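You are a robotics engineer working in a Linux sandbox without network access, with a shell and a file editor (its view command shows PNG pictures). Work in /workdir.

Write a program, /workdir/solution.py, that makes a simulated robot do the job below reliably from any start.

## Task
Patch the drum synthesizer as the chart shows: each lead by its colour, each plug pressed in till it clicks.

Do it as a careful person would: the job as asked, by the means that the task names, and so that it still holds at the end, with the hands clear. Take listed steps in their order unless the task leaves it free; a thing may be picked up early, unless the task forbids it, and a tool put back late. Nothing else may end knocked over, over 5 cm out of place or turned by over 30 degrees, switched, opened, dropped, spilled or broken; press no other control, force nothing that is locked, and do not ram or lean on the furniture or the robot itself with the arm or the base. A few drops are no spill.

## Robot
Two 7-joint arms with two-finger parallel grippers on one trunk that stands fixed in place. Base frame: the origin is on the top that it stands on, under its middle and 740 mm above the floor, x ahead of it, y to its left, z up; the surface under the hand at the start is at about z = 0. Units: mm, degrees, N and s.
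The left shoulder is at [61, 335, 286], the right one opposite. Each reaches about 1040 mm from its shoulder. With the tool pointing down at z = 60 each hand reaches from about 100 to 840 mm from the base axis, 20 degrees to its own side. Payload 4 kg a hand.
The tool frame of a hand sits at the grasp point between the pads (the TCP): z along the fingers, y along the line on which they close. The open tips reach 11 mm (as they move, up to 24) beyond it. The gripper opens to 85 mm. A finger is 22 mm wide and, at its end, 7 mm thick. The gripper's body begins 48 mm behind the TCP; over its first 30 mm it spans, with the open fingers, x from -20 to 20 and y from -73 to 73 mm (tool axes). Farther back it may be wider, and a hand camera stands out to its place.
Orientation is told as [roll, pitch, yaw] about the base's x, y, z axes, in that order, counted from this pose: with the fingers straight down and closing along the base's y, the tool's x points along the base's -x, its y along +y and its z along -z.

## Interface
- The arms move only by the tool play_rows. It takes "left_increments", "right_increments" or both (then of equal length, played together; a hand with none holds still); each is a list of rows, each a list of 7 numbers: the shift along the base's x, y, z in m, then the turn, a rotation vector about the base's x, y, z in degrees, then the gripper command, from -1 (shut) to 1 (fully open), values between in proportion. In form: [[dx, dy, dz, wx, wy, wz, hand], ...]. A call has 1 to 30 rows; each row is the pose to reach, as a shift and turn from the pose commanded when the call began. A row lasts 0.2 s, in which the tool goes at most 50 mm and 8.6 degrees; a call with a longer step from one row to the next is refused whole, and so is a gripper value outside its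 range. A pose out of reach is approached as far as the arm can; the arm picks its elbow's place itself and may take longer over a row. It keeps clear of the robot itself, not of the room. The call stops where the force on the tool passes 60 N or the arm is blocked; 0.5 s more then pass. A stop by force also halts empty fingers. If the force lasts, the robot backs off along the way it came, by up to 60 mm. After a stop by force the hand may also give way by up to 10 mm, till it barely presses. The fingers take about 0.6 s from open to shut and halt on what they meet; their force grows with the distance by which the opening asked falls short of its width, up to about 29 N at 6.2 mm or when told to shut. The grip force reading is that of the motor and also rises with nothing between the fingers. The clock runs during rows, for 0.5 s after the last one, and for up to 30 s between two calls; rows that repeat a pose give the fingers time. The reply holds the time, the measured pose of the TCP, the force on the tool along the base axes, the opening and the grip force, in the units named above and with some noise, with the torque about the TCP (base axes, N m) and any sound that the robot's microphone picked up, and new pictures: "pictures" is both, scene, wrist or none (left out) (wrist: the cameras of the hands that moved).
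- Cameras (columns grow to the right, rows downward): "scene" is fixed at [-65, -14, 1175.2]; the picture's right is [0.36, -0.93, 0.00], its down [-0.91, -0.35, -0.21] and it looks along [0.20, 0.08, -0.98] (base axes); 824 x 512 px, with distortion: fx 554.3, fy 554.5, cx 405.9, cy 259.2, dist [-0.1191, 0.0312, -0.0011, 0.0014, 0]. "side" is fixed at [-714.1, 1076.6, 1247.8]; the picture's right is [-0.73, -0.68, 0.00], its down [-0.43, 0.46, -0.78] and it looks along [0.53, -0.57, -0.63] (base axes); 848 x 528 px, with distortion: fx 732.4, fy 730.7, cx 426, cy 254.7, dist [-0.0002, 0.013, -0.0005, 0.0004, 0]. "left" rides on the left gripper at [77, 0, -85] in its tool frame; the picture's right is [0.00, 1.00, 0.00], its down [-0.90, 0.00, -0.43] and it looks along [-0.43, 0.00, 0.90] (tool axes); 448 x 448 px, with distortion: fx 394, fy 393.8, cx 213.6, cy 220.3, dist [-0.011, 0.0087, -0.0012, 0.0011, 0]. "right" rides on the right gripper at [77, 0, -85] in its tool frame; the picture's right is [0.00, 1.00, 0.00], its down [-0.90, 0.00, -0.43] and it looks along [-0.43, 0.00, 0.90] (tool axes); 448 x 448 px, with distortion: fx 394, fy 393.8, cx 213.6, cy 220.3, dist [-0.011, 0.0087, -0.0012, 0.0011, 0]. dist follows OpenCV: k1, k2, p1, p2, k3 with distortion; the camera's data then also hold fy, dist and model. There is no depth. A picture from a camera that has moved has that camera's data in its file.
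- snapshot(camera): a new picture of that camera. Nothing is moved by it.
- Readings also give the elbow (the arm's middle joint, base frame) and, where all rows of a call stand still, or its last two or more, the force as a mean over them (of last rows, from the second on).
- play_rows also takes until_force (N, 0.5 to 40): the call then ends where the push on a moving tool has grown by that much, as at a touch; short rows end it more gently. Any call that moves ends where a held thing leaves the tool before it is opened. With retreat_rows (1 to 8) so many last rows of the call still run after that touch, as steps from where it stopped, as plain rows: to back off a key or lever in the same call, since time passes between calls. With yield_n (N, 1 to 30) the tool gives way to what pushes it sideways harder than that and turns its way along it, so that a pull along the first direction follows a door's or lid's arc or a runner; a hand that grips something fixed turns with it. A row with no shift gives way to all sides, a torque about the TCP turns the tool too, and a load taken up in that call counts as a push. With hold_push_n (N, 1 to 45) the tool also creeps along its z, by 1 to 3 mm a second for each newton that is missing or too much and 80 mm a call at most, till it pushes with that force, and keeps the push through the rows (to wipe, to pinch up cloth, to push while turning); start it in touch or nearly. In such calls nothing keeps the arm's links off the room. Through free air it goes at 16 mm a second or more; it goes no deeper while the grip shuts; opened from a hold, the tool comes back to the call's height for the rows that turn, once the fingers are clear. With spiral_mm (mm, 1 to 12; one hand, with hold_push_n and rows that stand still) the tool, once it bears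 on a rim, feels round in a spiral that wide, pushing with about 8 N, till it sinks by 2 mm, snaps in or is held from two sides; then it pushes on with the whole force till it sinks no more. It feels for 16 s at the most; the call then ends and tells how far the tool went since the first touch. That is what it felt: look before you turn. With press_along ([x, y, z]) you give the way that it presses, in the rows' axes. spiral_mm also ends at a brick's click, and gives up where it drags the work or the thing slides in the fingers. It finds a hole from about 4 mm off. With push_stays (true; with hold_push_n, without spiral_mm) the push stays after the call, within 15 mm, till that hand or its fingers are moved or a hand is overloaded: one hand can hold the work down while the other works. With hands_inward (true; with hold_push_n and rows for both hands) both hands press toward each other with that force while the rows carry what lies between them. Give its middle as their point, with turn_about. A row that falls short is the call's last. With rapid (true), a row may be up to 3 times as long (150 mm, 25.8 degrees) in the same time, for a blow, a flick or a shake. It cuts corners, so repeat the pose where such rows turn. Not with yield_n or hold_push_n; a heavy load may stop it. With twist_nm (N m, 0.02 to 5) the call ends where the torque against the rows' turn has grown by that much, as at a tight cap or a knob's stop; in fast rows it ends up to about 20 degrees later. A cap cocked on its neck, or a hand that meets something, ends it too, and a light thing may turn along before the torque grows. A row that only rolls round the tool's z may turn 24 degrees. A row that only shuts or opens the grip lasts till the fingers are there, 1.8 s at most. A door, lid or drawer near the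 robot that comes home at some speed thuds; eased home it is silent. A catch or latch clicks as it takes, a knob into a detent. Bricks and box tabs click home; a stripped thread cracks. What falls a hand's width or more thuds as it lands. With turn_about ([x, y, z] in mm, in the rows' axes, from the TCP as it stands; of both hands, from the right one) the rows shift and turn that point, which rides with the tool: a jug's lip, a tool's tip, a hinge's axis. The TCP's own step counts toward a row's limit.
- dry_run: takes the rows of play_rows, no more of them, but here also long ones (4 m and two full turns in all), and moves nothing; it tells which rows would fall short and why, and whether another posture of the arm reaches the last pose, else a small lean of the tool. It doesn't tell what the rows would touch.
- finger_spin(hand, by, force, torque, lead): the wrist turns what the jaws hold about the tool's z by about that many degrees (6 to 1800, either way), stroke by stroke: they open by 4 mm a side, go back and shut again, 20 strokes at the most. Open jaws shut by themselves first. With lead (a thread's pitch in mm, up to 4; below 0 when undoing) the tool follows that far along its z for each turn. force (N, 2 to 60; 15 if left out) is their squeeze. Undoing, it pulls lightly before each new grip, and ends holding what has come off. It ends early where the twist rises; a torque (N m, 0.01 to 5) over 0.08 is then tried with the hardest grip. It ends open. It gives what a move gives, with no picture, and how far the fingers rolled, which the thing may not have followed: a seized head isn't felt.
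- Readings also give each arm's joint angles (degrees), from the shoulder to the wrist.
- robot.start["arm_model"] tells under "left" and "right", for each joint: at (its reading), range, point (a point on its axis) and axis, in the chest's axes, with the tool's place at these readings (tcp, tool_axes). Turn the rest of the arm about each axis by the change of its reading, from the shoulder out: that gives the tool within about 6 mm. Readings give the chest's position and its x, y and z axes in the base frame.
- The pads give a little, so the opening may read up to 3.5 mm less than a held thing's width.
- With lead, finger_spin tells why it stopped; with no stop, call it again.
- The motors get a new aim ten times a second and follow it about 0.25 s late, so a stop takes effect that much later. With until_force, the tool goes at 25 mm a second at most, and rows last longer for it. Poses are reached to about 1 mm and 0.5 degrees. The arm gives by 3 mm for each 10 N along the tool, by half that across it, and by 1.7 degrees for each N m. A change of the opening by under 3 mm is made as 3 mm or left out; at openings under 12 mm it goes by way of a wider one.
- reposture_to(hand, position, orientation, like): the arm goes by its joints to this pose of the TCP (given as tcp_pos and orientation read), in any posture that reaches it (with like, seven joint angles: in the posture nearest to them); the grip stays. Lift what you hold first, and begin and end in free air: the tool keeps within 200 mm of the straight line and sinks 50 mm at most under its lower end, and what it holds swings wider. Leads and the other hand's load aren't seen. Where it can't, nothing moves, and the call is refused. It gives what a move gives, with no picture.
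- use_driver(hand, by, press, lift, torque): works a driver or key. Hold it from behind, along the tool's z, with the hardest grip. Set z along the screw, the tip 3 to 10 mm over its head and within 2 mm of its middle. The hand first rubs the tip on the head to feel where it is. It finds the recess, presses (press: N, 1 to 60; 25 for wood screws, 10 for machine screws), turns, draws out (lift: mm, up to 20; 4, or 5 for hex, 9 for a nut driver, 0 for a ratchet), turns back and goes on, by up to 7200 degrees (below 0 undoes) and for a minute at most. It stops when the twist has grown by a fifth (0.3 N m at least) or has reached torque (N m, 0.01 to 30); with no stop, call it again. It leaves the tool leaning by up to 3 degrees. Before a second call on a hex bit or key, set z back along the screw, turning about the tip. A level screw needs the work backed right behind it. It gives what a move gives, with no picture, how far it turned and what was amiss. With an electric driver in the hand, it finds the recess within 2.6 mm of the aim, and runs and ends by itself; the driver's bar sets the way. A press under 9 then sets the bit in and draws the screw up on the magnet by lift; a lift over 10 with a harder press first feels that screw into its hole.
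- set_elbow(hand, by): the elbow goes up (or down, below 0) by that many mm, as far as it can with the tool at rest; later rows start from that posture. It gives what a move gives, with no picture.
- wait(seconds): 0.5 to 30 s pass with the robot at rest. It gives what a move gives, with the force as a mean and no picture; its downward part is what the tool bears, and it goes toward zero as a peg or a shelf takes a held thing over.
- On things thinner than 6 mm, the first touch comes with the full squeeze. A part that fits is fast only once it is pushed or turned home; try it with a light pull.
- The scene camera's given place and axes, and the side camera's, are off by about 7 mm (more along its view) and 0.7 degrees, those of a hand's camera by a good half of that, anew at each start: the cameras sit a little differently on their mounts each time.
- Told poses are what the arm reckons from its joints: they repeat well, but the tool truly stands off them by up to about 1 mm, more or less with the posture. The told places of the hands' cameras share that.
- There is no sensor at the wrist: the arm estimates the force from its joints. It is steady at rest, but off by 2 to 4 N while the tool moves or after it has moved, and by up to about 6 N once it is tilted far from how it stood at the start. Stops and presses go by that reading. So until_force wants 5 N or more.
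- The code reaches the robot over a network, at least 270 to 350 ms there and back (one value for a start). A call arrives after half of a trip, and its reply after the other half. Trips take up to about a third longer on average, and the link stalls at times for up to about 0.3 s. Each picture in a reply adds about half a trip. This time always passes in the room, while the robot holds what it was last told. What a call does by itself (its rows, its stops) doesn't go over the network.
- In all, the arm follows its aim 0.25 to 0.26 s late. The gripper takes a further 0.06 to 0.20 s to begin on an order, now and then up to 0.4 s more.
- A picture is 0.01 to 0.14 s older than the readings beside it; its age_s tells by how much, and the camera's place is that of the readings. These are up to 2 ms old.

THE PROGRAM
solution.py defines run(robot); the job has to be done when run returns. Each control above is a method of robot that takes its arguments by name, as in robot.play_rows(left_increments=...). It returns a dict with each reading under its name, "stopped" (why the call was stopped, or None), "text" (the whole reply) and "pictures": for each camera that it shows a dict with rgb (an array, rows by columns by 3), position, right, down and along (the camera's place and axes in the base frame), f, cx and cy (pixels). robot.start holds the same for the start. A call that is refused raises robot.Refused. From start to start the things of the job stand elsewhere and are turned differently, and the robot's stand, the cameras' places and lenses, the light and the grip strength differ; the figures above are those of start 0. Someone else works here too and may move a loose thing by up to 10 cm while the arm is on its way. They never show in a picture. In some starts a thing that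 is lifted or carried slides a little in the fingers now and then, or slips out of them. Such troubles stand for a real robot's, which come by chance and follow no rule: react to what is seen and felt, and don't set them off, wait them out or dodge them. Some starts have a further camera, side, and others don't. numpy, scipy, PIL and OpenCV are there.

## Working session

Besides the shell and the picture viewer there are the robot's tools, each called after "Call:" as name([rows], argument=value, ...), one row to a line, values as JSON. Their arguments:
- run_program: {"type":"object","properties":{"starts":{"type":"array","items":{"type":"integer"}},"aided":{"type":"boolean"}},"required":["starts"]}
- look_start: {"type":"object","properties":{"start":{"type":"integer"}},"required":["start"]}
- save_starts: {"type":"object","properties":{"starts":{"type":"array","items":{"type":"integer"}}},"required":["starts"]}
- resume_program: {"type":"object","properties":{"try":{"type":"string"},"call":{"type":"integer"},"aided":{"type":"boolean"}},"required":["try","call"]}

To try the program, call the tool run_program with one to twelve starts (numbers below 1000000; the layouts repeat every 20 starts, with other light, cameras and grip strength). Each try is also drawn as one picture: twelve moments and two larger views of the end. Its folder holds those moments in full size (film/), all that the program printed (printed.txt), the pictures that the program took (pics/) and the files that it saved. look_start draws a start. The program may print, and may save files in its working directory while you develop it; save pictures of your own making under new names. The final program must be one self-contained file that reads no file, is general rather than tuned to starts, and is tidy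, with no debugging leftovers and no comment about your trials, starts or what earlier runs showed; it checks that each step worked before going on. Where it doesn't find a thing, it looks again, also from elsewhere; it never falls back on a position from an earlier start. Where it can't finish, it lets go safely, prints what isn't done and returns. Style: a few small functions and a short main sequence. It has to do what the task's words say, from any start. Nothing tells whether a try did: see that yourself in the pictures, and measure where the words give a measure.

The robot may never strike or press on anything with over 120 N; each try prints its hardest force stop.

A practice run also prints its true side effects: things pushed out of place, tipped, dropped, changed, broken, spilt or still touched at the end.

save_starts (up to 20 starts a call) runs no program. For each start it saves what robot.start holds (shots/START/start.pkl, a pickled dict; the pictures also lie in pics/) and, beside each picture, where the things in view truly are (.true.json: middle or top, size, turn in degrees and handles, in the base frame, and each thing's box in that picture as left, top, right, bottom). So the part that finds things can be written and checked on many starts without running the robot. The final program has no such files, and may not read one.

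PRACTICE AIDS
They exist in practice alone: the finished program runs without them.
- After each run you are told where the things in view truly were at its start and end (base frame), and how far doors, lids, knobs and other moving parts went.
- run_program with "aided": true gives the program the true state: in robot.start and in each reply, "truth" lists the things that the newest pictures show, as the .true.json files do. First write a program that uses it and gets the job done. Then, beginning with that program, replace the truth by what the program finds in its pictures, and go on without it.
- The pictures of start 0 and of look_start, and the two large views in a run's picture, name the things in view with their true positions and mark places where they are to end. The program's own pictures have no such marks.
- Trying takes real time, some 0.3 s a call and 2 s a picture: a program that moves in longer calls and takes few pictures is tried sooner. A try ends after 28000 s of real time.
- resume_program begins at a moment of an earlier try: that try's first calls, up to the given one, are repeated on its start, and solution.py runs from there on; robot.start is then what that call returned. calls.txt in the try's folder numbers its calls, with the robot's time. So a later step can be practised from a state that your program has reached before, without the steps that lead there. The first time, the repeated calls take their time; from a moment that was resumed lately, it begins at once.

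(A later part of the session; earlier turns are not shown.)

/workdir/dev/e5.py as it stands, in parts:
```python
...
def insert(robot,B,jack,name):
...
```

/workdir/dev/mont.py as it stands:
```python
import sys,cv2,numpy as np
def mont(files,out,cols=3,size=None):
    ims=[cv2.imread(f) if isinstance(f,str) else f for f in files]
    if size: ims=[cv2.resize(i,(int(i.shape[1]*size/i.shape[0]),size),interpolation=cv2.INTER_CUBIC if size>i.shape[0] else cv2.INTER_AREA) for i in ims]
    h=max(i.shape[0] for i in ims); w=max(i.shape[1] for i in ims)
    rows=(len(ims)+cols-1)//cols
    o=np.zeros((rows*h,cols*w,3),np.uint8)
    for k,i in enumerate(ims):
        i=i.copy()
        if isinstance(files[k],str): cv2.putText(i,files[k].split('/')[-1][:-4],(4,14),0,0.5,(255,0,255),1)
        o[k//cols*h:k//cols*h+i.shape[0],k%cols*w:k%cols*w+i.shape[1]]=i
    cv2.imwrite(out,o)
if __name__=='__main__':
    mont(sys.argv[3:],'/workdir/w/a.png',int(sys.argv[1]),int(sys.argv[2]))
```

Call:
run_program(starts=[301,307,310,315,316,317,318,319,320,322,325,326])

```text
start 301: the program ran to its end; ended at 1003 s after 461 calls; force stops 0; side effects: none; picture: runs/022_start301/film.png
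truly, at the start (base frame, mm): yellow patch lead middle [323.0, -310.0, 3.0]; yellow patch plug middle [303.0, -206.0, 6.0], turned 9.0 degrees; yellow patch plug middle [343.0, -206.0, 6.0], turned 2.0 degrees; red patch lead middle [187.0, -309.0, 3.0]; red patch plug middle [167.0, -206.0, 6.0], turned 8.0 degrees; red patch plug middle [207.0, -206.0, 6.0], turned 2.0 degrees; blue patch lead middle [243.0, 447.0, 3.0]; blue patch plug middle [266.0, 345.0, 6.0], turned -171.0 degrees; blue patch plug middle [227.0, 343.0, 6.0], turned -176.0 degrees; green patch lead middle [157.0, 453.0, 3.0]; green patch plug middle [185.0, 353.0, 6.0], turned -168.0 degrees; green patch plug middle [146.0, 350.0, 6.0], turned -173.0 degrees; orange patch lead middle [255.0, -310.0, 3.0]; orange patch plug middle [235.0, -206.0, 6.0], turned 8.0 degrees; orange patch plug middle [275.0, -206.0, 6.0], turned 2.0 degrees; patch chart middle [510.0, 294.0, 133.0], turned -89.0 degrees
truly, at the end (base frame, mm): yellow patch lead middle [138.0, 118.0, 74.0]; yellow patch plug middle [174.0, 59.0, 61.0], turned -85.0 degrees; yellow patch plug middle [194.0, 175.0, 61.0], turned 4.0 degrees; red patch lead middle [161.0, 45.0, 99.0]; red patch plug middle [248.0, -34.0, 61.0], turned -92.0 degrees; red patch plug middle [147.0, 163.0, 61.0], turned 13.0 degrees; blue patch lead middle [160.0, 40.0, 90.0]; blue patch plug middle [202.0, -46.0, 61.0], turned -99.0 degrees; blue patch plug middle [207.0, 123.0, 61.0], turned 20.0 degrees; green patch lead middle [150.0, 41.0, 103.0]; green patch plug middle [234.0, 18.0, 61.0], turned -89.0 degrees; green patch plug middle [161.0, 111.0, 61.0], turned 21.0 degrees; orange patch lead middle [236.0, -38.0, 84.0]; orange patch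 plug middle [188.0, 6.0, 61.0], turned 25.0 degrees; orange patch plug middle [262.0, -86.0, 61.0], turned -107.0 degrees; patch chart middle [510.0, 294.0, 133.0], turned -89.0 degrees
All leads are patched.

start 307: the program ran to its end; ended at 973 s after 461 calls; force stops 0; side effects: none; picture: runs/022_start307/film.png
truly, at the start (base frame, mm): yellow patch lead middle [360.0, -272.0, 3.0]; yellow patch plug middle [310.0, -180.0, 6.0], turned 26.0 degrees; yellow patch plug middle [347.0, -168.0, 6.0], turned 20.0 degrees; red patch lead middle [187.0, -309.0, 3.0]; red patch plug middle [167.0, -206.0, 6.0], turned 8.0 degrees; red patch plug middle [207.0, -206.0, 6.0], turned 2.0 degrees; blue patch lead middle [243.0, 464.0, 3.0]; blue patch plug middle [273.0, 364.0, 6.0], turned -167.0 degrees; blue patch plug middle [233.0, 360.0, 6.0], turned -172.0 degrees; green patch lead middle [150.0, 418.0, 3.0]; green patch plug middle [196.0, 325.0, 6.0], turned -157.0 degrees; green patch plug middle [158.0, 314.0, 6.0], turned -162.0 degrees; orange patch lead middle [255.0, -310.0, 3.0]; orange patch plug middle [235.0, -207.0, 6.0], turned 8.0 degrees; orange patch plug middle [275.0, -207.0, 6.0], turned 2.0 degrees; patch chart middle [538.0, 308.0, 133.0], turned -95.0 degrees
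truly, at the end (base frame, mm): yellow patch lead middle [155.0, 142.0, 74.0]; yellow patch plug middle [199.0, 84.0, 61.0], turned -88.0 degrees; yellow patch plug middle [203.0, 202.0, 61.0], turned 11.0 degrees; red patch lead middle [195.0, 63.0, 89.0]; red patch plug middle [159.0, 184.0, 61.0], turned 9.0 degrees; blue patch lead middle [185.0, 57.0, 92.0]; blue patch plug middle [240.0, -17.0, 61.0], turned -100.0 degrees; blue patch plug middle [224.0, 152.0, 61.0], turned 18.0 degrees; green patch lead middle [179.0, 63.0, 102.0]; green patch plug middle [264.0, 52.0, 61.0], turned -87.0 degrees; green patch plug middle [179.0, 134.0, 61.0], turned 10.0 degrees; orange patch lead middle [262.0, -4.0, 74.0]; orange patch plug middle [220.0, 34.0, 61.0], turned 11.0 degrees; orange patch plug middle [304.0, -49.0, 61.0], turned -90.0 degrees; patch chart middle [538.0, 308.0, 133.0], turned -95.0 degrees; grey brush tray middle [515.0, -365.0, 11.0], turned -90.0 degrees
All leads are patched.

start 310: the program ran to its end; ended at 989 s after 464 calls; force stops 0; side effects: none; picture: runs/022_start310/film.png
truly, at the start (base frame, mm): yellow patch lead middle [323.0, -310.0, 3.0]; yellow patch plug middle [303.0, -207.0, 6.0], turned 9.0 degrees; yellow patch plug middle [343.0, -207.0, 6.0], turned 2.0 degrees; red patch lead middle [187.0, -309.0, 3.0]; red patch plug middle [167.0, -206.0, 6.0], turned 8.0 degrees; red patch plug middle [207.0, -206.0, 6.0], turned 2.0 degrees; blue patch lead middle [248.0, 454.0, 3.0]; blue patch plug middle [279.0, 355.0, 6.0], turned -159.0 degrees; blue patch plug middle [240.0, 349.0, 6.0], turned -169.0 degrees; green patch lead middle [189.0, 418.0, 3.0]; green patch plug middle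 [181.0, 313.0, 6.0], turned 167.0 degrees; green patch plug middle [143.0, 326.0, 6.0], turned 164.0 degrees; orange patch lead middle [255.0, -310.0, 3.0]; orange patch plug middle [235.0, -207.0, 6.0], turned 8.0 degrees; orange patch plug middle [275.0, -207.0, 6.0], turned 2.0 degrees; grey brush tray middle [515.0, -365.0, 11.0], turned -90.0 degrees
truly, at the end (base frame, mm): yellow patch lead middle [222.0, 150.0, 76.0]; yellow patch plug middle [220.0, 86.0, 61.0], turned -90.0 degrees; yellow patch plug middle [306.0, 166.0, 61.0], turned 1.0 degrees; red patch lead middle [208.0, 71.0, 89.0]; red patch plug middle [222.0, -33.0, 61.0], turned -91.0 degrees; red patch plug middle [262.0, 185.0, 61.0], turned 8.0 degrees; blue patch lead middle [188.0, 65.0, 93.0]; blue patch plug middle [178.0, -14.0, 61.0], turned -99.0 degrees; blue patch plug middle [285.0, 116.0, 61.0], turned 14.0 degrees; green patch lead middle [185.0, 71.0, 94.0]; green patch plug middle [241.0, 135.0, 61.0], turned -173.0 degrees; green patch plug middle [243.0, 17.0, 61.0], turned 90.0 degrees; orange patch lead middle [197.0, -33.0, 96.0]; orange patch plug middle [199.0, 36.0, 61.0], turned 17.0 degrees; orange patch plug middle [201.0, -83.0, 61.0], turned -99.0 degrees; patch chart middle [548.0, 276.0, 133.0], turned -80.0 degrees
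All leads are patched.

start 315: the program ran to its end; ended at 974 s after 464 calls; force stops 0; side effects: none; picture: runs/022_start315/film.png
truly, at the start (base frame, mm): yellow patch lead middle [323.0, -310.0, 3.0]; yellow patch plug middle [303.0, -207.0, 6.0], turned 9.0 degrees; yellow patch plug middle [343.0, -207.0, 6.0], turned 2.0 degrees; red patch lead middle [187.0, -319.0, 3.0]; red patch plug middle [165.0, -216.0, 6.0], turned 9.0 degrees; red patch plug middle [205.0, -216.0, 6.0], turned 3.0 degrees; blue patch lead middle [209.0, 466.0, 3.0]; blue patch plug middle [258.0, 373.0, 6.0], turned -158.0 degrees; blue patch plug middle [220.0, 361.0, 6.0], turned -161.0 degrees; green patch lead middle [167.0, 461.0, 3.0]; green patch plug middle [181.0, 356.0, 6.0], turned 178.0 degrees; green patch plug middle [141.0, 360.0, 6.0], turned 177.0 degrees; orange patch lead middle [255.0, -310.0, 3.0]; orange patch plug middle [235.0, -207.0, 6.0], turned 8.0 degrees; orange patch plug middle [275.0, -207.0, 6.0], turned 2.0 degrees; patch chart middle [551.0, 272.0, 133.0], turned -94.0 degrees
truly, at the end (base frame, mm): yellow patch lead middle [178.0, 150.0, 76.0]; yellow patch plug middle [198.0, 81.0, 61.0], turned -90.0 degrees; yellow patch plug middle [250.0, 187.0, 61.0], turned 7.0 degrees; red patch lead middle [189.0, 66.0, 88.0]; red patch plug middle [241.0, -29.0, 61.0], turned -91.0 degrees; red patch plug middle [202.0, 189.0, 61.0], turned 14.0 degrees; blue patch lead middle [175.0, 55.0, 93.0]; blue patch plug middle [194.0, -27.0, 61.0], turned -89.0 degrees; blue patch plug middle [248.0, 133.0, 61.0], turned 18.0 degrees; green patch lead middle [221.0, 79.0, 83.0]; green patch plug middle [243.0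, 25.0, 61.0], turned 94.0 degrees; green patch plug middle [200.0, 135.0, 61.0], turned -180.0 degrees; orange patch lead middle [216.0, -29.0, 87.0]; orange patch plug middle [196.0, 27.0, 61.0], turned 10.0 degrees; orange patch plug middle [240.0, -83.0, 61.0], turned -90.0 degrees; patch chart middle [551.0, 272.0, 133.0], turned -94.0 degrees
All leads are patched.

start 316: the program ran to its end; ended at 1003 s after 462 calls; force stops 0; side effects: none; picture: runs/022_start316/film.png
truly, at the start (base frame, mm): yellow patch lead middle [322.0, -321.0, 3.0]; yellow patch plug middle [306.0, -217.0, 6.0], turned 5.0 degrees; yellow patch plug middle [346.0, -219.0, 6.0], turned 0.0 degrees; red patch lead middle [186.0, -309.0, 3.0]; red patch plug middle [167.0, -206.0, 6.0], turned 8.0 degrees; red patch plug middle [207.0, -206.0, 6.0], turned 2.0 degrees; blue patch lead middle [282.0, 459.0, 3.0]; blue patch plug middle [279.0, 354.0, 6.0], turned 175.0 degrees; blue patch plug middle [240.0, 363.0, 6.0], turned 170.0 degrees; green patch lead middle [194.0, 416.0, 3.0]; green patch plug middle [192.0, 312.0, 6.0], turned 175.0 degrees; green patch plug middle [153.0, 320.0, 6.0], turned 170.0 degrees; orange patch lead middle [253.0, -294.0, 3.0]; orange patch plug middle [234.0, -190.0, 6.0], turned 7.0 degrees; grey brush tray middle [515.0, -365.0, 11.0], turned -90.0 degrees; patch chart middle [513.0, 323.0, 133.0], turned -95.0 degrees
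truly, at the end (base frame, mm): yellow patch lead middle [198.0, 155.0, 70.0]; yellow patch plug middle [260.0, 216.0, 61.0], turned -3.0 degrees; yellow patch plug middle [209.0, 110.0, 61.0], turned -88.0 degrees; red patch lead middle [201.0, 95.0, 75.0]; red patch plug middle [213.0, 217.0, 61.0], turned 2.0 degrees; red patch plug middle [253.0, 0.0, 61.0], turned -93.0 degrees; blue patch lead middle [184.0, 86.0, 86.0]; blue patch plug middle [205.0, 2.0, 61.0], turned -98.0 degrees; blue patch plug middle [259.0, 162.0, 61.0], turned 18.0 degrees; green patch lead middle [185.0, 88.0, 93.0]; green patch plug middle [255.0, 54.0, 61.0], turned -91.0 degrees; green patch plug middle [211.0, 164.0, 61.0], turned 20.0 degrees; orange patch lead middle [222.0, -2.0, 91.0]; orange patch plug middle [207.0, 56.0, 61.0], turned 4.0 degrees; orange patch plug middle [252.0, -54.0, 61.0], turned -91.0 degrees; patch chart middle [513.0, 323.0, 133.0], turned -95.0 degrees
All leads are patched.

start 317: the program ran to its end; ended at 1102 s after 500 calls; force stops 0; side effects: none; picture: runs/022_start317/film.png
truly, at the start (base frame, mm): yellow patch lead middle [317.0, -321.0, 3.0]; yellow patch plug middle [307.0, -215.0, 6.0], turned -2.0 degrees; yellow patch plug middle [347.0, -220.0, 6.0], turned -5.0 degrees; red patch lead middle [187.0, -307.0, 3.0]; red patch plug middle [165.0, -204.0, 6.0], turned 11.0 degrees; red patch plug middle [205.0, -203.0, 6.0], turned 4.0 degrees; blue patch lead middle [246.0, 493.0, 3.0]; blue patch plug middle [256.0, 389.0, 6.0], turned -178.0 degrees; blue patch plug middle [217.0, 393.0, 6.0], turned 177.0 degrees; green patch lead middle [144.0, 422.0, 3.0]; green patch plug middle [183.0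, 325.0, 6.0], turned -162.0 degrees; green patch plug middle [144.0, 317.0, 6.0], turned -167.0 degrees; orange patch lead middle [253.0, -310.0, 3.0]; orange patch plug middle [235.0, -207.0, 6.0], turned 7.0 degrees; orange patch plug middle [275.0, -207.0, 6.0], turned 2.0 degrees; drum synthesizer middle [245.0, 72.0, 32.0], turned -70.0 degrees
truly, at the end (base frame, mm): yellow patch lead middle [155.0, 123.0, 73.0]; yellow patch plug middle [198.0, 199.0, 61.0], turned -1.0 degrees; yellow patch plug middle [189.0, 81.0, 61.0], turned -85.0 degrees; red patch lead middle [204.0, 69.0, 81.0]; red patch plug middle [152.0, 183.0, 61.0], turned 5.0 degrees; red patch plug middle [270.0, -5.0, 61.0], turned -85.0 degrees; blue patch lead middle [174.0, 55.0, 84.0]; blue patch plug middle [225.0, -21.0, 61.0], turned -89.0 degrees; blue patch plug middle [216.0, 148.0, 61.0], turned 11.0 degrees; green patch lead middle [166.0, 62.0, 98.0]; green patch plug middle [252.0, 46.0, 61.0], turned -85.0 degrees; green patch plug middle [171.0, 132.0, 61.0], turned 14.0 degrees; orange patch lead middle [206.0, -35.0, 125.0]; orange patch plug middle [288.0, -55.0, 61.0], turned -89.0 degrees; orange patch plug middle [207.0, 30.0, 63.0], turned 4.0 degrees; patch chart middle [545.0, 288.0, 133.0], turned -81.0 degrees
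All leads are patched.

start 318: the program ran to its end; ended at 988 s after 461 calls; force stops 0; side effects: none; picture: runs/022_start318/film.png
truly, at the start (base frame, mm): yellow patch lead middle [323.0, -310.0, 3.0]; yellow patch plug middle [303.0, -207.0, 6.0], turned 8.0 degrees; yellow patch plug middle [343.0, -207.0, 6.0], turned 2.0 degrees; red patch lead middle [175.0, -303.0, 3.0]; red patch plug middle [161.0, -200.0, 6.0], turned 7.0 degrees; red patch plug middle [200.0, -201.0, 6.0], turned 0.0 degrees; blue patch lead middle [302.0, 457.0, 3.0]; blue patch plug middle [280.0, 355.0, 6.0], turned 164.0 degrees; blue patch plug middle [243.0, 371.0, 6.0], turned 159.0 degrees; green patch lead middle [184.0, 437.0, 3.0]; green patch plug middle [204.0, 334.0, 6.0], turned -173.0 degrees; green patch plug middle [164.0, 334.0, 6.0], turned -178.0 degrees; orange patch lead middle [242.0, -294.0, 3.0]; orange patch plug middle [231.0, -190.0, 6.0], turned 0.0 degrees; orange patch plug middle [271.0, -194.0, 6.0], turned -4.0 degrees; grey brush tray middle [515.0, -365.0, 11.0], turned -90.0 degrees
truly, at the end (base frame, mm): yellow patch lead middle [163.0, 92.0, 68.0]; yellow patch plug middle [199.0, 169.0, 61.0], turned 3.0 degrees; yellow patch plug middle [194.0, 51.0, 61.0], turned -87.0 degrees; red patch lead middle [194.0, 33.0, 80.0]; red patch plug middle [154.0, 151.0, 61.0], turned 1.0 degrees; red patch plug middle [279.0, -32.0, 61.0], turned -89.0 degrees; blue patch lead middle [181.0, 23.0, 86.0]; blue patch plug middle [234.0, -50.0, 61.0], turned -102.0 degrees; blue patch plug middle [219.0, 119.0, 61.0], turned 21.0 degrees; green patch lead middle [172.0, 30.0, 100.0]; green patch plug middle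 [258.0, 18.0, 61.0], turned -91.0 degrees; green patch plug middle [174.0, 101.0, 61.0], turned 14.0 degrees; orange patch lead middle [228.0, -32.0, 81.0]; orange patch plug middle [215.0, 0.0, 61.0], turned 5.0 degrees; orange patch plug middle [299.0, -82.0, 61.0], turned -94.0 degrees; patch chart middle [558.0, 290.0, 133.0], turned -87.0 degrees
All leads are patched.

start 319: the program ran to its end; ended at 980 s after 462 calls; force stops 0; side effects: none; picture: runs/022_start319/film.png
truly, at the start (base frame, mm): yellow patch lead middle [324.0, -260.0, 3.0]; yellow patch plug middle [303.0, -156.0, 6.0], turned 7.0 degrees; yellow patch plug middle [343.0, -156.0, 6.0], turned 2.0 degrees; red patch lead middle [189.0, -255.0, 3.0]; red patch plug middle [163.0, -153.0, 6.0], turned 11.0 degrees; red patch plug middle [203.0, -151.0, 6.0], turned 5.0 degrees; blue patch lead middle [235.0, 510.0, 3.0]; blue patch plug middle [276.0, 414.0, 6.0], turned -160.0 degrees; blue patch plug middle [237.0, 405.0, 6.0], turned -165.0 degrees; green patch lead middle [139.0, 491.0, 3.0]; green patch plug middle [184.0, 396.0, 6.0], turned -158.0 degrees; green patch plug middle [146.0, 386.0, 6.0], turned -163.0 degrees; orange patch lead middle [257.0, -247.0, 3.0]; orange patch plug middle [233.0, -144.0, 6.0], turned 11.0 degrees; orange patch plug middle [272.0, -143.0, 6.0], turned 5.0 degrees; patch chart middle [522.0, 340.0, 133.0], turned -80.0 degrees
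truly, at the end (base frame, mm): yellow patch lead middle [193.0, 180.0, 69.0]; yellow patch plug middle [261.0, 230.0, 61.0], turned 3.0 degrees; yellow patch plug middle [196.0, 132.0, 61.0], turned -90.0 degrees; red patch lead middle [190.0, 116.0, 74.0]; red patch plug middle [214.0, 238.0, 61.0], turned 3.0 degrees; red patch plug middle [225.0, 18.0, 61.0], turned -90.0 degrees; blue patch lead middle [174.0, 109.0, 82.0]; blue patch plug middle [178.0, 25.0, 61.0], turned -102.0 degrees; blue patch plug middle [252.0, 177.0, 61.0], turned 19.0 degrees; green patch lead middle [171.0, 113.0, 86.0]; green patch plug middle [234.0, 71.0, 61.0], turned -85.0 degrees; green patch plug middle [205.0, 185.0, 61.0], turned 21.0 degrees; orange patch lead middle [150.0, 13.0, 112.0]; orange patch plug middle [217.0, -36.0, 61.0], turned -90.0 degrees; orange patch plug middle [187.0, 79.0, 62.0], turned 9.0 degrees; patch chart middle [522.0, 340.0, 133.0], turned -80.0 degrees
All leads are patched.

start 320: the program ran to its end; ended at 959 s after 459 calls; force stops 0; side effects: none; picture: runs/022_start320/film.png
truly, at the start (base frame, mm): yellow patch lead middle [351.0, -323.0, 3.0]; yellow patch plug middle [308.0, -228.0, 6.0], turned 21.0 degrees; yellow patch plug middle [347.0, -219.0, 6.0], turned 16.0 degrees; red patch lead middle [187.0, -303.0, 3.0]; red patch plug middle [164.0, -200.0, 6.0], turned 10.0 degrees; red patch plug middle [204.0, -199.0, 6.0], turned 4.0 degrees; blue patch lead middle [259.0, 496.0, 3.0]; blue patch plug middle [280.0, 393.0, 6.0], turned -172.0 degrees; blue patch plug middle [240.0, 393.0, 6.0], turned -177.0 degrees; green patch lead middle [163.0, 448.0, 3.0]; green patch plug middle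 [184.0, 346.0, 6.0], turned -171.0 degrees; green patch plug middle [145.0, 345.0, 6.0], turned -177.0 degrees; orange patch lead middle [256.0, -309.0, 3.0]; orange patch plug middle [232.0, -206.0, 6.0], turned 10.0 degrees; orange patch plug middle [272.0, -205.0, 6.0], turned 4.0 degrees; patch chart middle [528.0, 327.0, 133.0], turned -91.0 degrees
truly, at the end (base frame, mm): yellow patch lead middle [145.0, 130.0, 72.0]; yellow patch plug middle [176.0, 65.0, 61.0], turned -85.0 degrees; yellow patch plug middle [201.0, 181.0, 61.0], turned 7.0 degrees; red patch lead middle [174.0, 48.0, 82.0]; red patch plug middle [154.0, 171.0, 61.0], turned 7.0 degrees; red patch plug middle [244.0, -31.0, 61.0], turned -91.0 degrees; blue patch lead middle [157.0, 40.0, 90.0]; blue patch plug middle [197.0, -41.0, 61.0], turned -99.0 degrees; blue patch plug middle [212.0, 128.0, 61.0], turned 15.0 degrees; green patch lead middle [155.0, 48.0, 100.0]; green patch plug middle [233.0, 22.0, 61.0], turned -85.0 degrees; green patch plug middle [165.0, 118.0, 61.0], turned 21.0 degrees; orange patch lead middle [216.0, -35.0, 89.0]; orange patch plug middle [186.0, 12.0, 61.0], turned 8.0 degrees; orange patch plug middle [255.0, -84.0, 61.0], turned -87.0 degrees; patch chart middle [528.0, 327.0, 133.0], turned -91.0 degrees
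All leads are patched.

start 322: the program ran to its end; ended at 1005 s after 469 calls; force stops 0; side effects: none; picture: runs/022_start322/film.png
truly, at the start (base frame, mm): yellow patch lead middle [333.0, -207.0, 3.0]; yellow patch plug middle [309.0, -104.0, 6.0], turned 3.0 degrees; yellow patch plug middle [349.0, -104.0, 6.0], turned 2.0 degrees; red patch lead middle [171.0, -209.0, 3.0]; red patch plug middle [162.0, -105.0, 6.0], turned 2.0 degrees; red patch plug middle [202.0, -109.0, 6.0], turned -4.0 degrees; blue patch lead middle [226.0, 561.0, 3.0]; blue patch plug middle [261.0, 462.0, 6.0], turned -164.0 degrees; blue patch plug middle [221.0, 456.0, 6.0], turned -169.0 degrees; green patch lead middle [155.0, 542.0, 3.0]; green patch plug middle [184.0, 442.0, 6.0], turned -167.0 degrees; green patch plug middle [145.0, 438.0, 6.0], turned -172.0 degrees; orange patch lead middle [268.0, -199.0, 3.0]; orange patch plug middle [237.0, -100.0, 6.0], turned 27.0 degrees; orange patch plug middle [276.0, -93.0, 6.0], turned 12.0 degrees; patch chart middle [506.0, 399.0, 133.0], turned -95.0 degrees
truly, at the end (base frame, mm): yellow patch lead middle [179.0, 245.0, 73.0]; yellow patch plug middle [249.0, 297.0, 61.0], turned -6.0 degrees; yellow patch plug middle [187.0, 196.0, 61.0], turned -90.0 degrees; red patch lead middle [174.0, 183.0, 91.0]; red patch plug middle [220.0, 82.0, 61.0], turned -92.0 degrees; red patch plug middle [202.0, 303.0, 61.0], turned 10.0 degrees; blue patch lead middle [162.0, 175.0, 98.0]; blue patch plug middle [172.0, 89.0, 61.0], turned -91.0 degrees; blue patch plug middle [242.0, 243.0, 61.0], turned 10.0 degrees; green patch lead middle [190.0, 176.0, 90.0]; green patch plug middle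 [194.0, 250.0, 61.0], turned 4.0 degrees; orange patch lead middle [191.0, 82.0, 95.0]; orange patch plug middle [180.0, 142.0, 61.0], turned 0.0 degrees; orange patch plug middle [213.0, 29.0, 61.0], turned -91.0 degrees; patch chart middle [506.0, 399.0, 133.0], turned -95.0 degrees
All leads are patched.

start 325: the program ran to its end; ended at 1070 s after 484 calls; force stops 0; side effects: none; picture: runs/022_start325/film.png
truly, at the start (base frame, mm): yellow patch lead middle [273.0, -210.0, 3.0]; yellow patch plug middle [253.0, -106.0, 6.0], turned 9.0 degrees; yellow patch plug middle [293.0, -106.0, 6.0], turned 2.0 degrees; red patch lead middle [124.0, -203.0, 3.0]; red patch plug middle [112.0, -99.0, 6.0], turned 4.0 degrees; red patch plug middle [152.0, -102.0, 6.0], turned -2.0 degrees; blue patch lead middle [185.0, 559.0, 4.0]; blue patch plug middle [233.0, 466.0, 6.0], turned -153.0 degrees; blue patch plug middle [195.0, 455.0, 6.0], turned -178.0 degrees; green patch lead middle [151.0, 509.0, 3.0]; green patch plug middle [132.0, 405.0, 6.0], turned 159.0 degrees; green patch plug middle [95.0, 422.0, 6.0], turned 158.0 degrees; orange patch lead middle [205.0, -210.0, 3.0]; orange patch plug middle [185.0, -106.0, 6.0], turned 8.0 degrees; orange patch plug middle [225.0, -106.0, 6.0], turned 2.0 degrees; patch chart middle [484.0, 394.0, 133.0], turned -87.0 degrees
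truly, at the end (base frame, mm): yellow patch lead middle [166.0, 223.0, 73.0]; yellow patch plug middle [198.0, 296.0, 61.0], turned -9.0 degrees; yellow patch plug middle [158.0, 184.0, 61.0], turned -89.0 degrees; red patch lead middle [150.0, 171.0, 82.0]; red patch plug middle [215.0, 81.0, 61.0], turned -87.0 degrees; red patch plug middle [150.0, 292.0, 61.0], turned 8.0 degrees; blue patch lead middle [138.0, 163.0, 88.0]; blue patch plug middle [167.0, 77.0, 61.0], turned -100.0 degrees; blue patch plug middle [202.0, 242.0, 61.0], turned 21.0 degrees; green patch lead middle [158.0, 187.0, 85.0]; green patch plug middle [211.0, 134.0, 61.0], turned -101.0 degrees; green patch plug middle [154.0, 238.0, 61.0], turned 46.0 degrees; orange patch lead middle [189.0, 79.0, 88.0]; orange patch plug middle [162.0, 131.0, 61.0], turned 22.0 degrees; orange patch plug middle [219.0, 27.0, 61.0], turned -103.0 degrees; patch chart middle [484.0, 394.0, 133.0], turned -87.0 degrees
All leads are patched.

start 326: the program ran to its end; ended at 1072 s after 482 calls; force stops 0; side effects: none; picture: runs/022_start326/film.png
truly, at the start (base frame, mm): yellow patch lead middle [331.0, -173.0, 3.0]; yellow patch plug middle [307.0, -70.0, 6.0], turned 10.0 degrees; yellow patch plug middle [347.0, -69.0, 6.0], turned 4.0 degrees; red patch lead middle [180.0, -218.0, 3.0]; red patch plug middle [163.0, -115.0, 6.0], turned 7.0 degrees; red patch plug middle [202.0, -116.0, 6.0], turned 1.0 degrees; blue patch lead middle [238.0, 583.0, 3.0]; blue patch plug middle [271.0, 484.0, 6.0], turned -165.0 degrees; blue patch plug middle [231.0, 479.0, 6.0], turned -170.0 degrees; green patch lead middle [176.0, 534.0, 3.0]; green patch plug middle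 [198.0, 432.0, 6.0], turned -172.0 degrees; green patch plug middle [158.0, 431.0, 6.0], turned -177.0 degrees; orange patch lead middle [256.0, -190.0, 3.0]; orange patch plug middle [233.0, -88.0, 6.0], turned 9.0 degrees; orange patch plug middle [273.0, -87.0, 6.0], turned 4.0 degrees; patch chart middle [547.0, 388.0, 133.0], turned -88.0 degrees
truly, at the end (base frame, mm): yellow patch lead middle [181.0, 252.0, 72.0]; yellow patch plug middle [243.0, 315.0, 61.0], turned -12.0 degrees; yellow patch plug middle [198.0, 206.0, 61.0], turned -87.0 degrees; red patch lead middle [188.0, 191.0, 86.0]; red patch plug middle [248.0, 100.0, 61.0], turned -91.0 degrees; red patch plug middle [195.0, 314.0, 61.0], turned -1.0 degrees; blue patch lead middle [182.0, 170.0, 90.0]; blue patch plug middle [244.0, 261.0, 61.0], turned 9.0 degrees; blue patch plug middle [201.0, 98.0, 61.0], turned -100.0 degrees; green patch lead middle [176.0, 193.0, 103.0]; green patch plug middle [247.0, 154.0, 61.0], turned -87.0 degrees; green patch plug middle [196.0, 260.0, 61.0], turned 12.0 degrees; orange patch lead middle [224.0, 99.0, 87.0]; orange patch plug middle [199.0, 152.0, 61.0], turned 10.0 degrees; orange patch plug middle [250.0, 46.0, 61.0], turned -89.0 degrees; patch chart middle [547.0, 388.0, 133.0], turned -88.0 degrees
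All leads are patched.
```

```bash
cd /workdir; cmp solution.py dev/final_022.py && echo same; python3 - <<'E'
import glob,cv2,sys,os,json
sys.path.insert(0,'dev')
from mont import mont
ims=[]
for d in sorted(glob.glob('runs/022_start*')):
    f=sorted(glob.glob(d+'/pics/*right*.png'))[-1]; i=cv2.imread(f)[70:340]
    cv2.putText(i,d[-3:],(4,16),0,0.6,(255,0,255),2); ims.append(i)
mont(ims,'w/a.png',3,300)
for d in sorted(glob.glob('runs/02[12]_start*')):
    s=''.join(os.path.basename(f).split('_')[1][0] for f in sorted(glob.glob(d+'/pics/*.png')) if not os.path.basename(f).startswith('000'))
    print(d[-3:],len(open(d+'/calls.txt').readlines()),s[10:])
E
ls runs/022_start317; grep -l -i -E "thud|pop" runs/02[12]_start*/*.txt | head
```

```text
same
200 460 lrlllrllllrrrrrlllrllllrrrrrllllrllllrrrrrllllllllrllllrrrrrlllrllllrrrrrr
202 472 lrlllrllllrrrrrlllrllllrrrrrlllllrllllrrrrrllllllllrllllrrrrrlllrllllrrrrrr
203 459 lrlllrllllrrrrrlllrllllrrrrrllllrllllrrrrrllllllllrllllrrrrrlllrllllrrrrrr
204 484 lllrlllrllllrrrrrlllrllllrrrrrllllllllrllllrrrrrllllllllrllllrrrrrlllrllllrrrrrr
205 478 lrlllrllllrrrrrlllrrlrllllrrrrrllllrllllrrrrrllllllllrllllrrrrrlllrllllrrrrrr
206 472 lrlllrllllrrrrrlllrllllrrrrrllllrllllrrrrrllllllllrllllrrrrrlllrllllrrrrrr
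208 483 lrlllrllllrrrrrlllrllllrrrrrllllllllrllllrrrrrllllllllrllllrrrrrlllrllllrrrrrr
209 463 lrlllrllllrrrrrlllrllllrrrrrllllrllllrrrrrllllllllrllllrrrrrlllrllllrrrrrr
211 460 lrlllrllllrrrrrlllrllllrrrrrllllrllllrrrrrllllllllrllllrrrrrlllrllllrrrrrr
212 486 lrlllrllllrrrrrlllrllllrrrrrllllllllrllllrrrrrllllllllrllllrrrrrlllrllllrrrrrr
213 483 lrlllrllllrrrrrlllrllllrrrrrllllllllrllllrrrrrllllllllrllllrrrrrlllrllllrrrrrr
214 473 lrlllrllllrrrrrlllrllllrrrrrllllrllllrrrrrllllllllrllllrrrrrlllrllllrrrrrr
301 460 lrlllrllllrrrrrlllrllllrrrrrllllrllllrrrrrllllllllrllllrrrrrlllrllllrrrrrr
307 461 lrlllrllllrrrrrlllrllllrrrrrllllrllllrrrrrllllllllrllllrrrrrlllrllllrrrrrr
310 464 lrlllrllllrrrrrlllrllllrrrrrllllrllllrrrrrllllllllrllllrrrrrlllrllllrrrrrr
315 464 lrlllrllllrrrrrlllrllllrrrrrllllllllrllllrrrrrllllrllllrrrrrlllrllllrrrrrr
316 462 lrlllrllllrrrrrlllrllllrrrrrllllrllllrrrrrllllllllrllllrrrrrlllrllllrrrrrr
317 500 lrlllrllllrrrrrlllrllllrrrrrllllllllrllllrrrrrllllllllrllllrrrrrllllllrllllrrrrrr
318 461 lrlllrllllrrrrrlllrllllrrrrrllllrllllrrrrrllllllllrllllrrrrrlllrllllrrrrrr
319 462 lrlllrllllrrrrrlllrllllrrrrrllllrllllrrrrrllllllllrllllrrrrrlllrllllrrrrrr
320 459 lrlllrllllrrrrrlllrllllrrrrrllllrllllrrrrrllllllllrllllrrrrrlllrllllrrrrrr
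322 469 lrlllrllllrrrrrlllrllllrrrrrllllrllllrrrrrllllllllrllllrrrrrlllrllllrrrrrr
325 484 lrlllrllllrrrrrllrrlrllllrrrrrllllrllllrrrrrllllllllrllllrrrrrlllrllllrrrrrr
326 482 llrlllrllllrrrrrlllrllllrrrrrllllrllllrrrrrllllllllrllllrrrrrlllrllllrrrrrr
calls.txt
film
film.png
pics
printed.txt
solution.py
```

View /workdir/w/a.png

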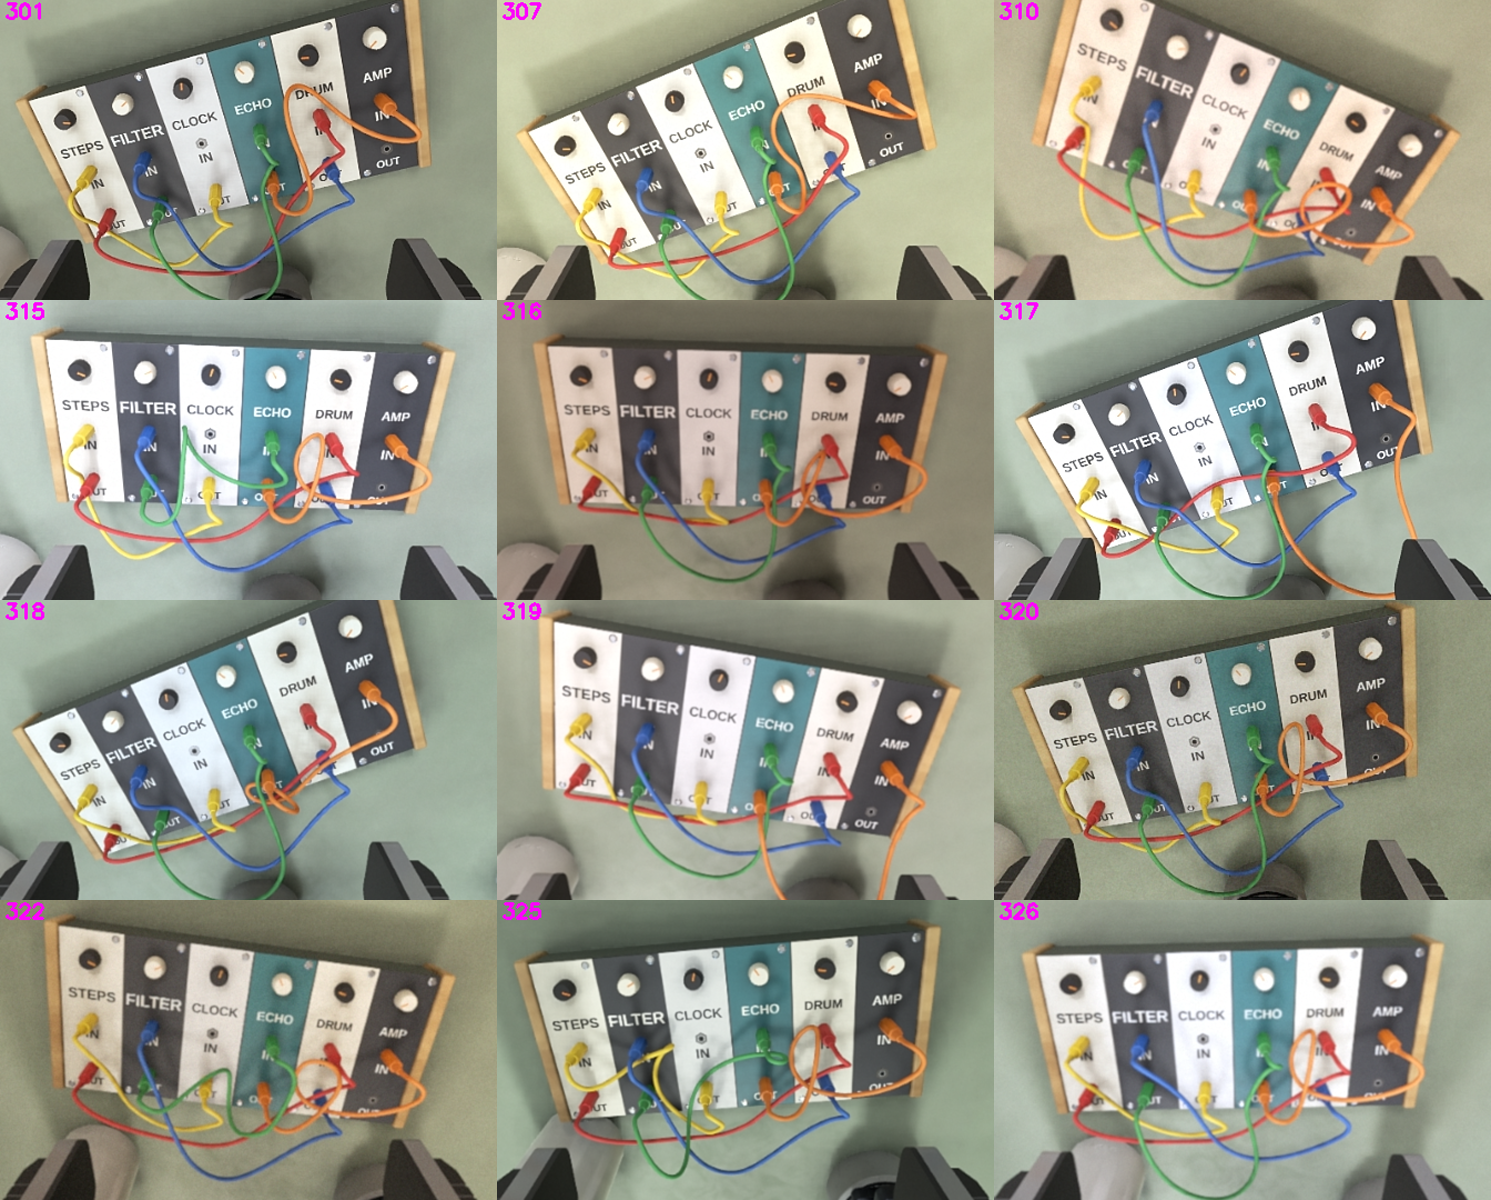

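```bash
cd /workdir && cmp solution.py dev/final_022.py && echo identical && python3 -c "import ast;ast.parse(open('solution.py').read());print('parses')" && wc -l solution.py && grep -nE "open\(|pickle|imwrite|imread|truth|\.save\(" solution.py || true
```

```text
identical
parses
985 solution.py
```

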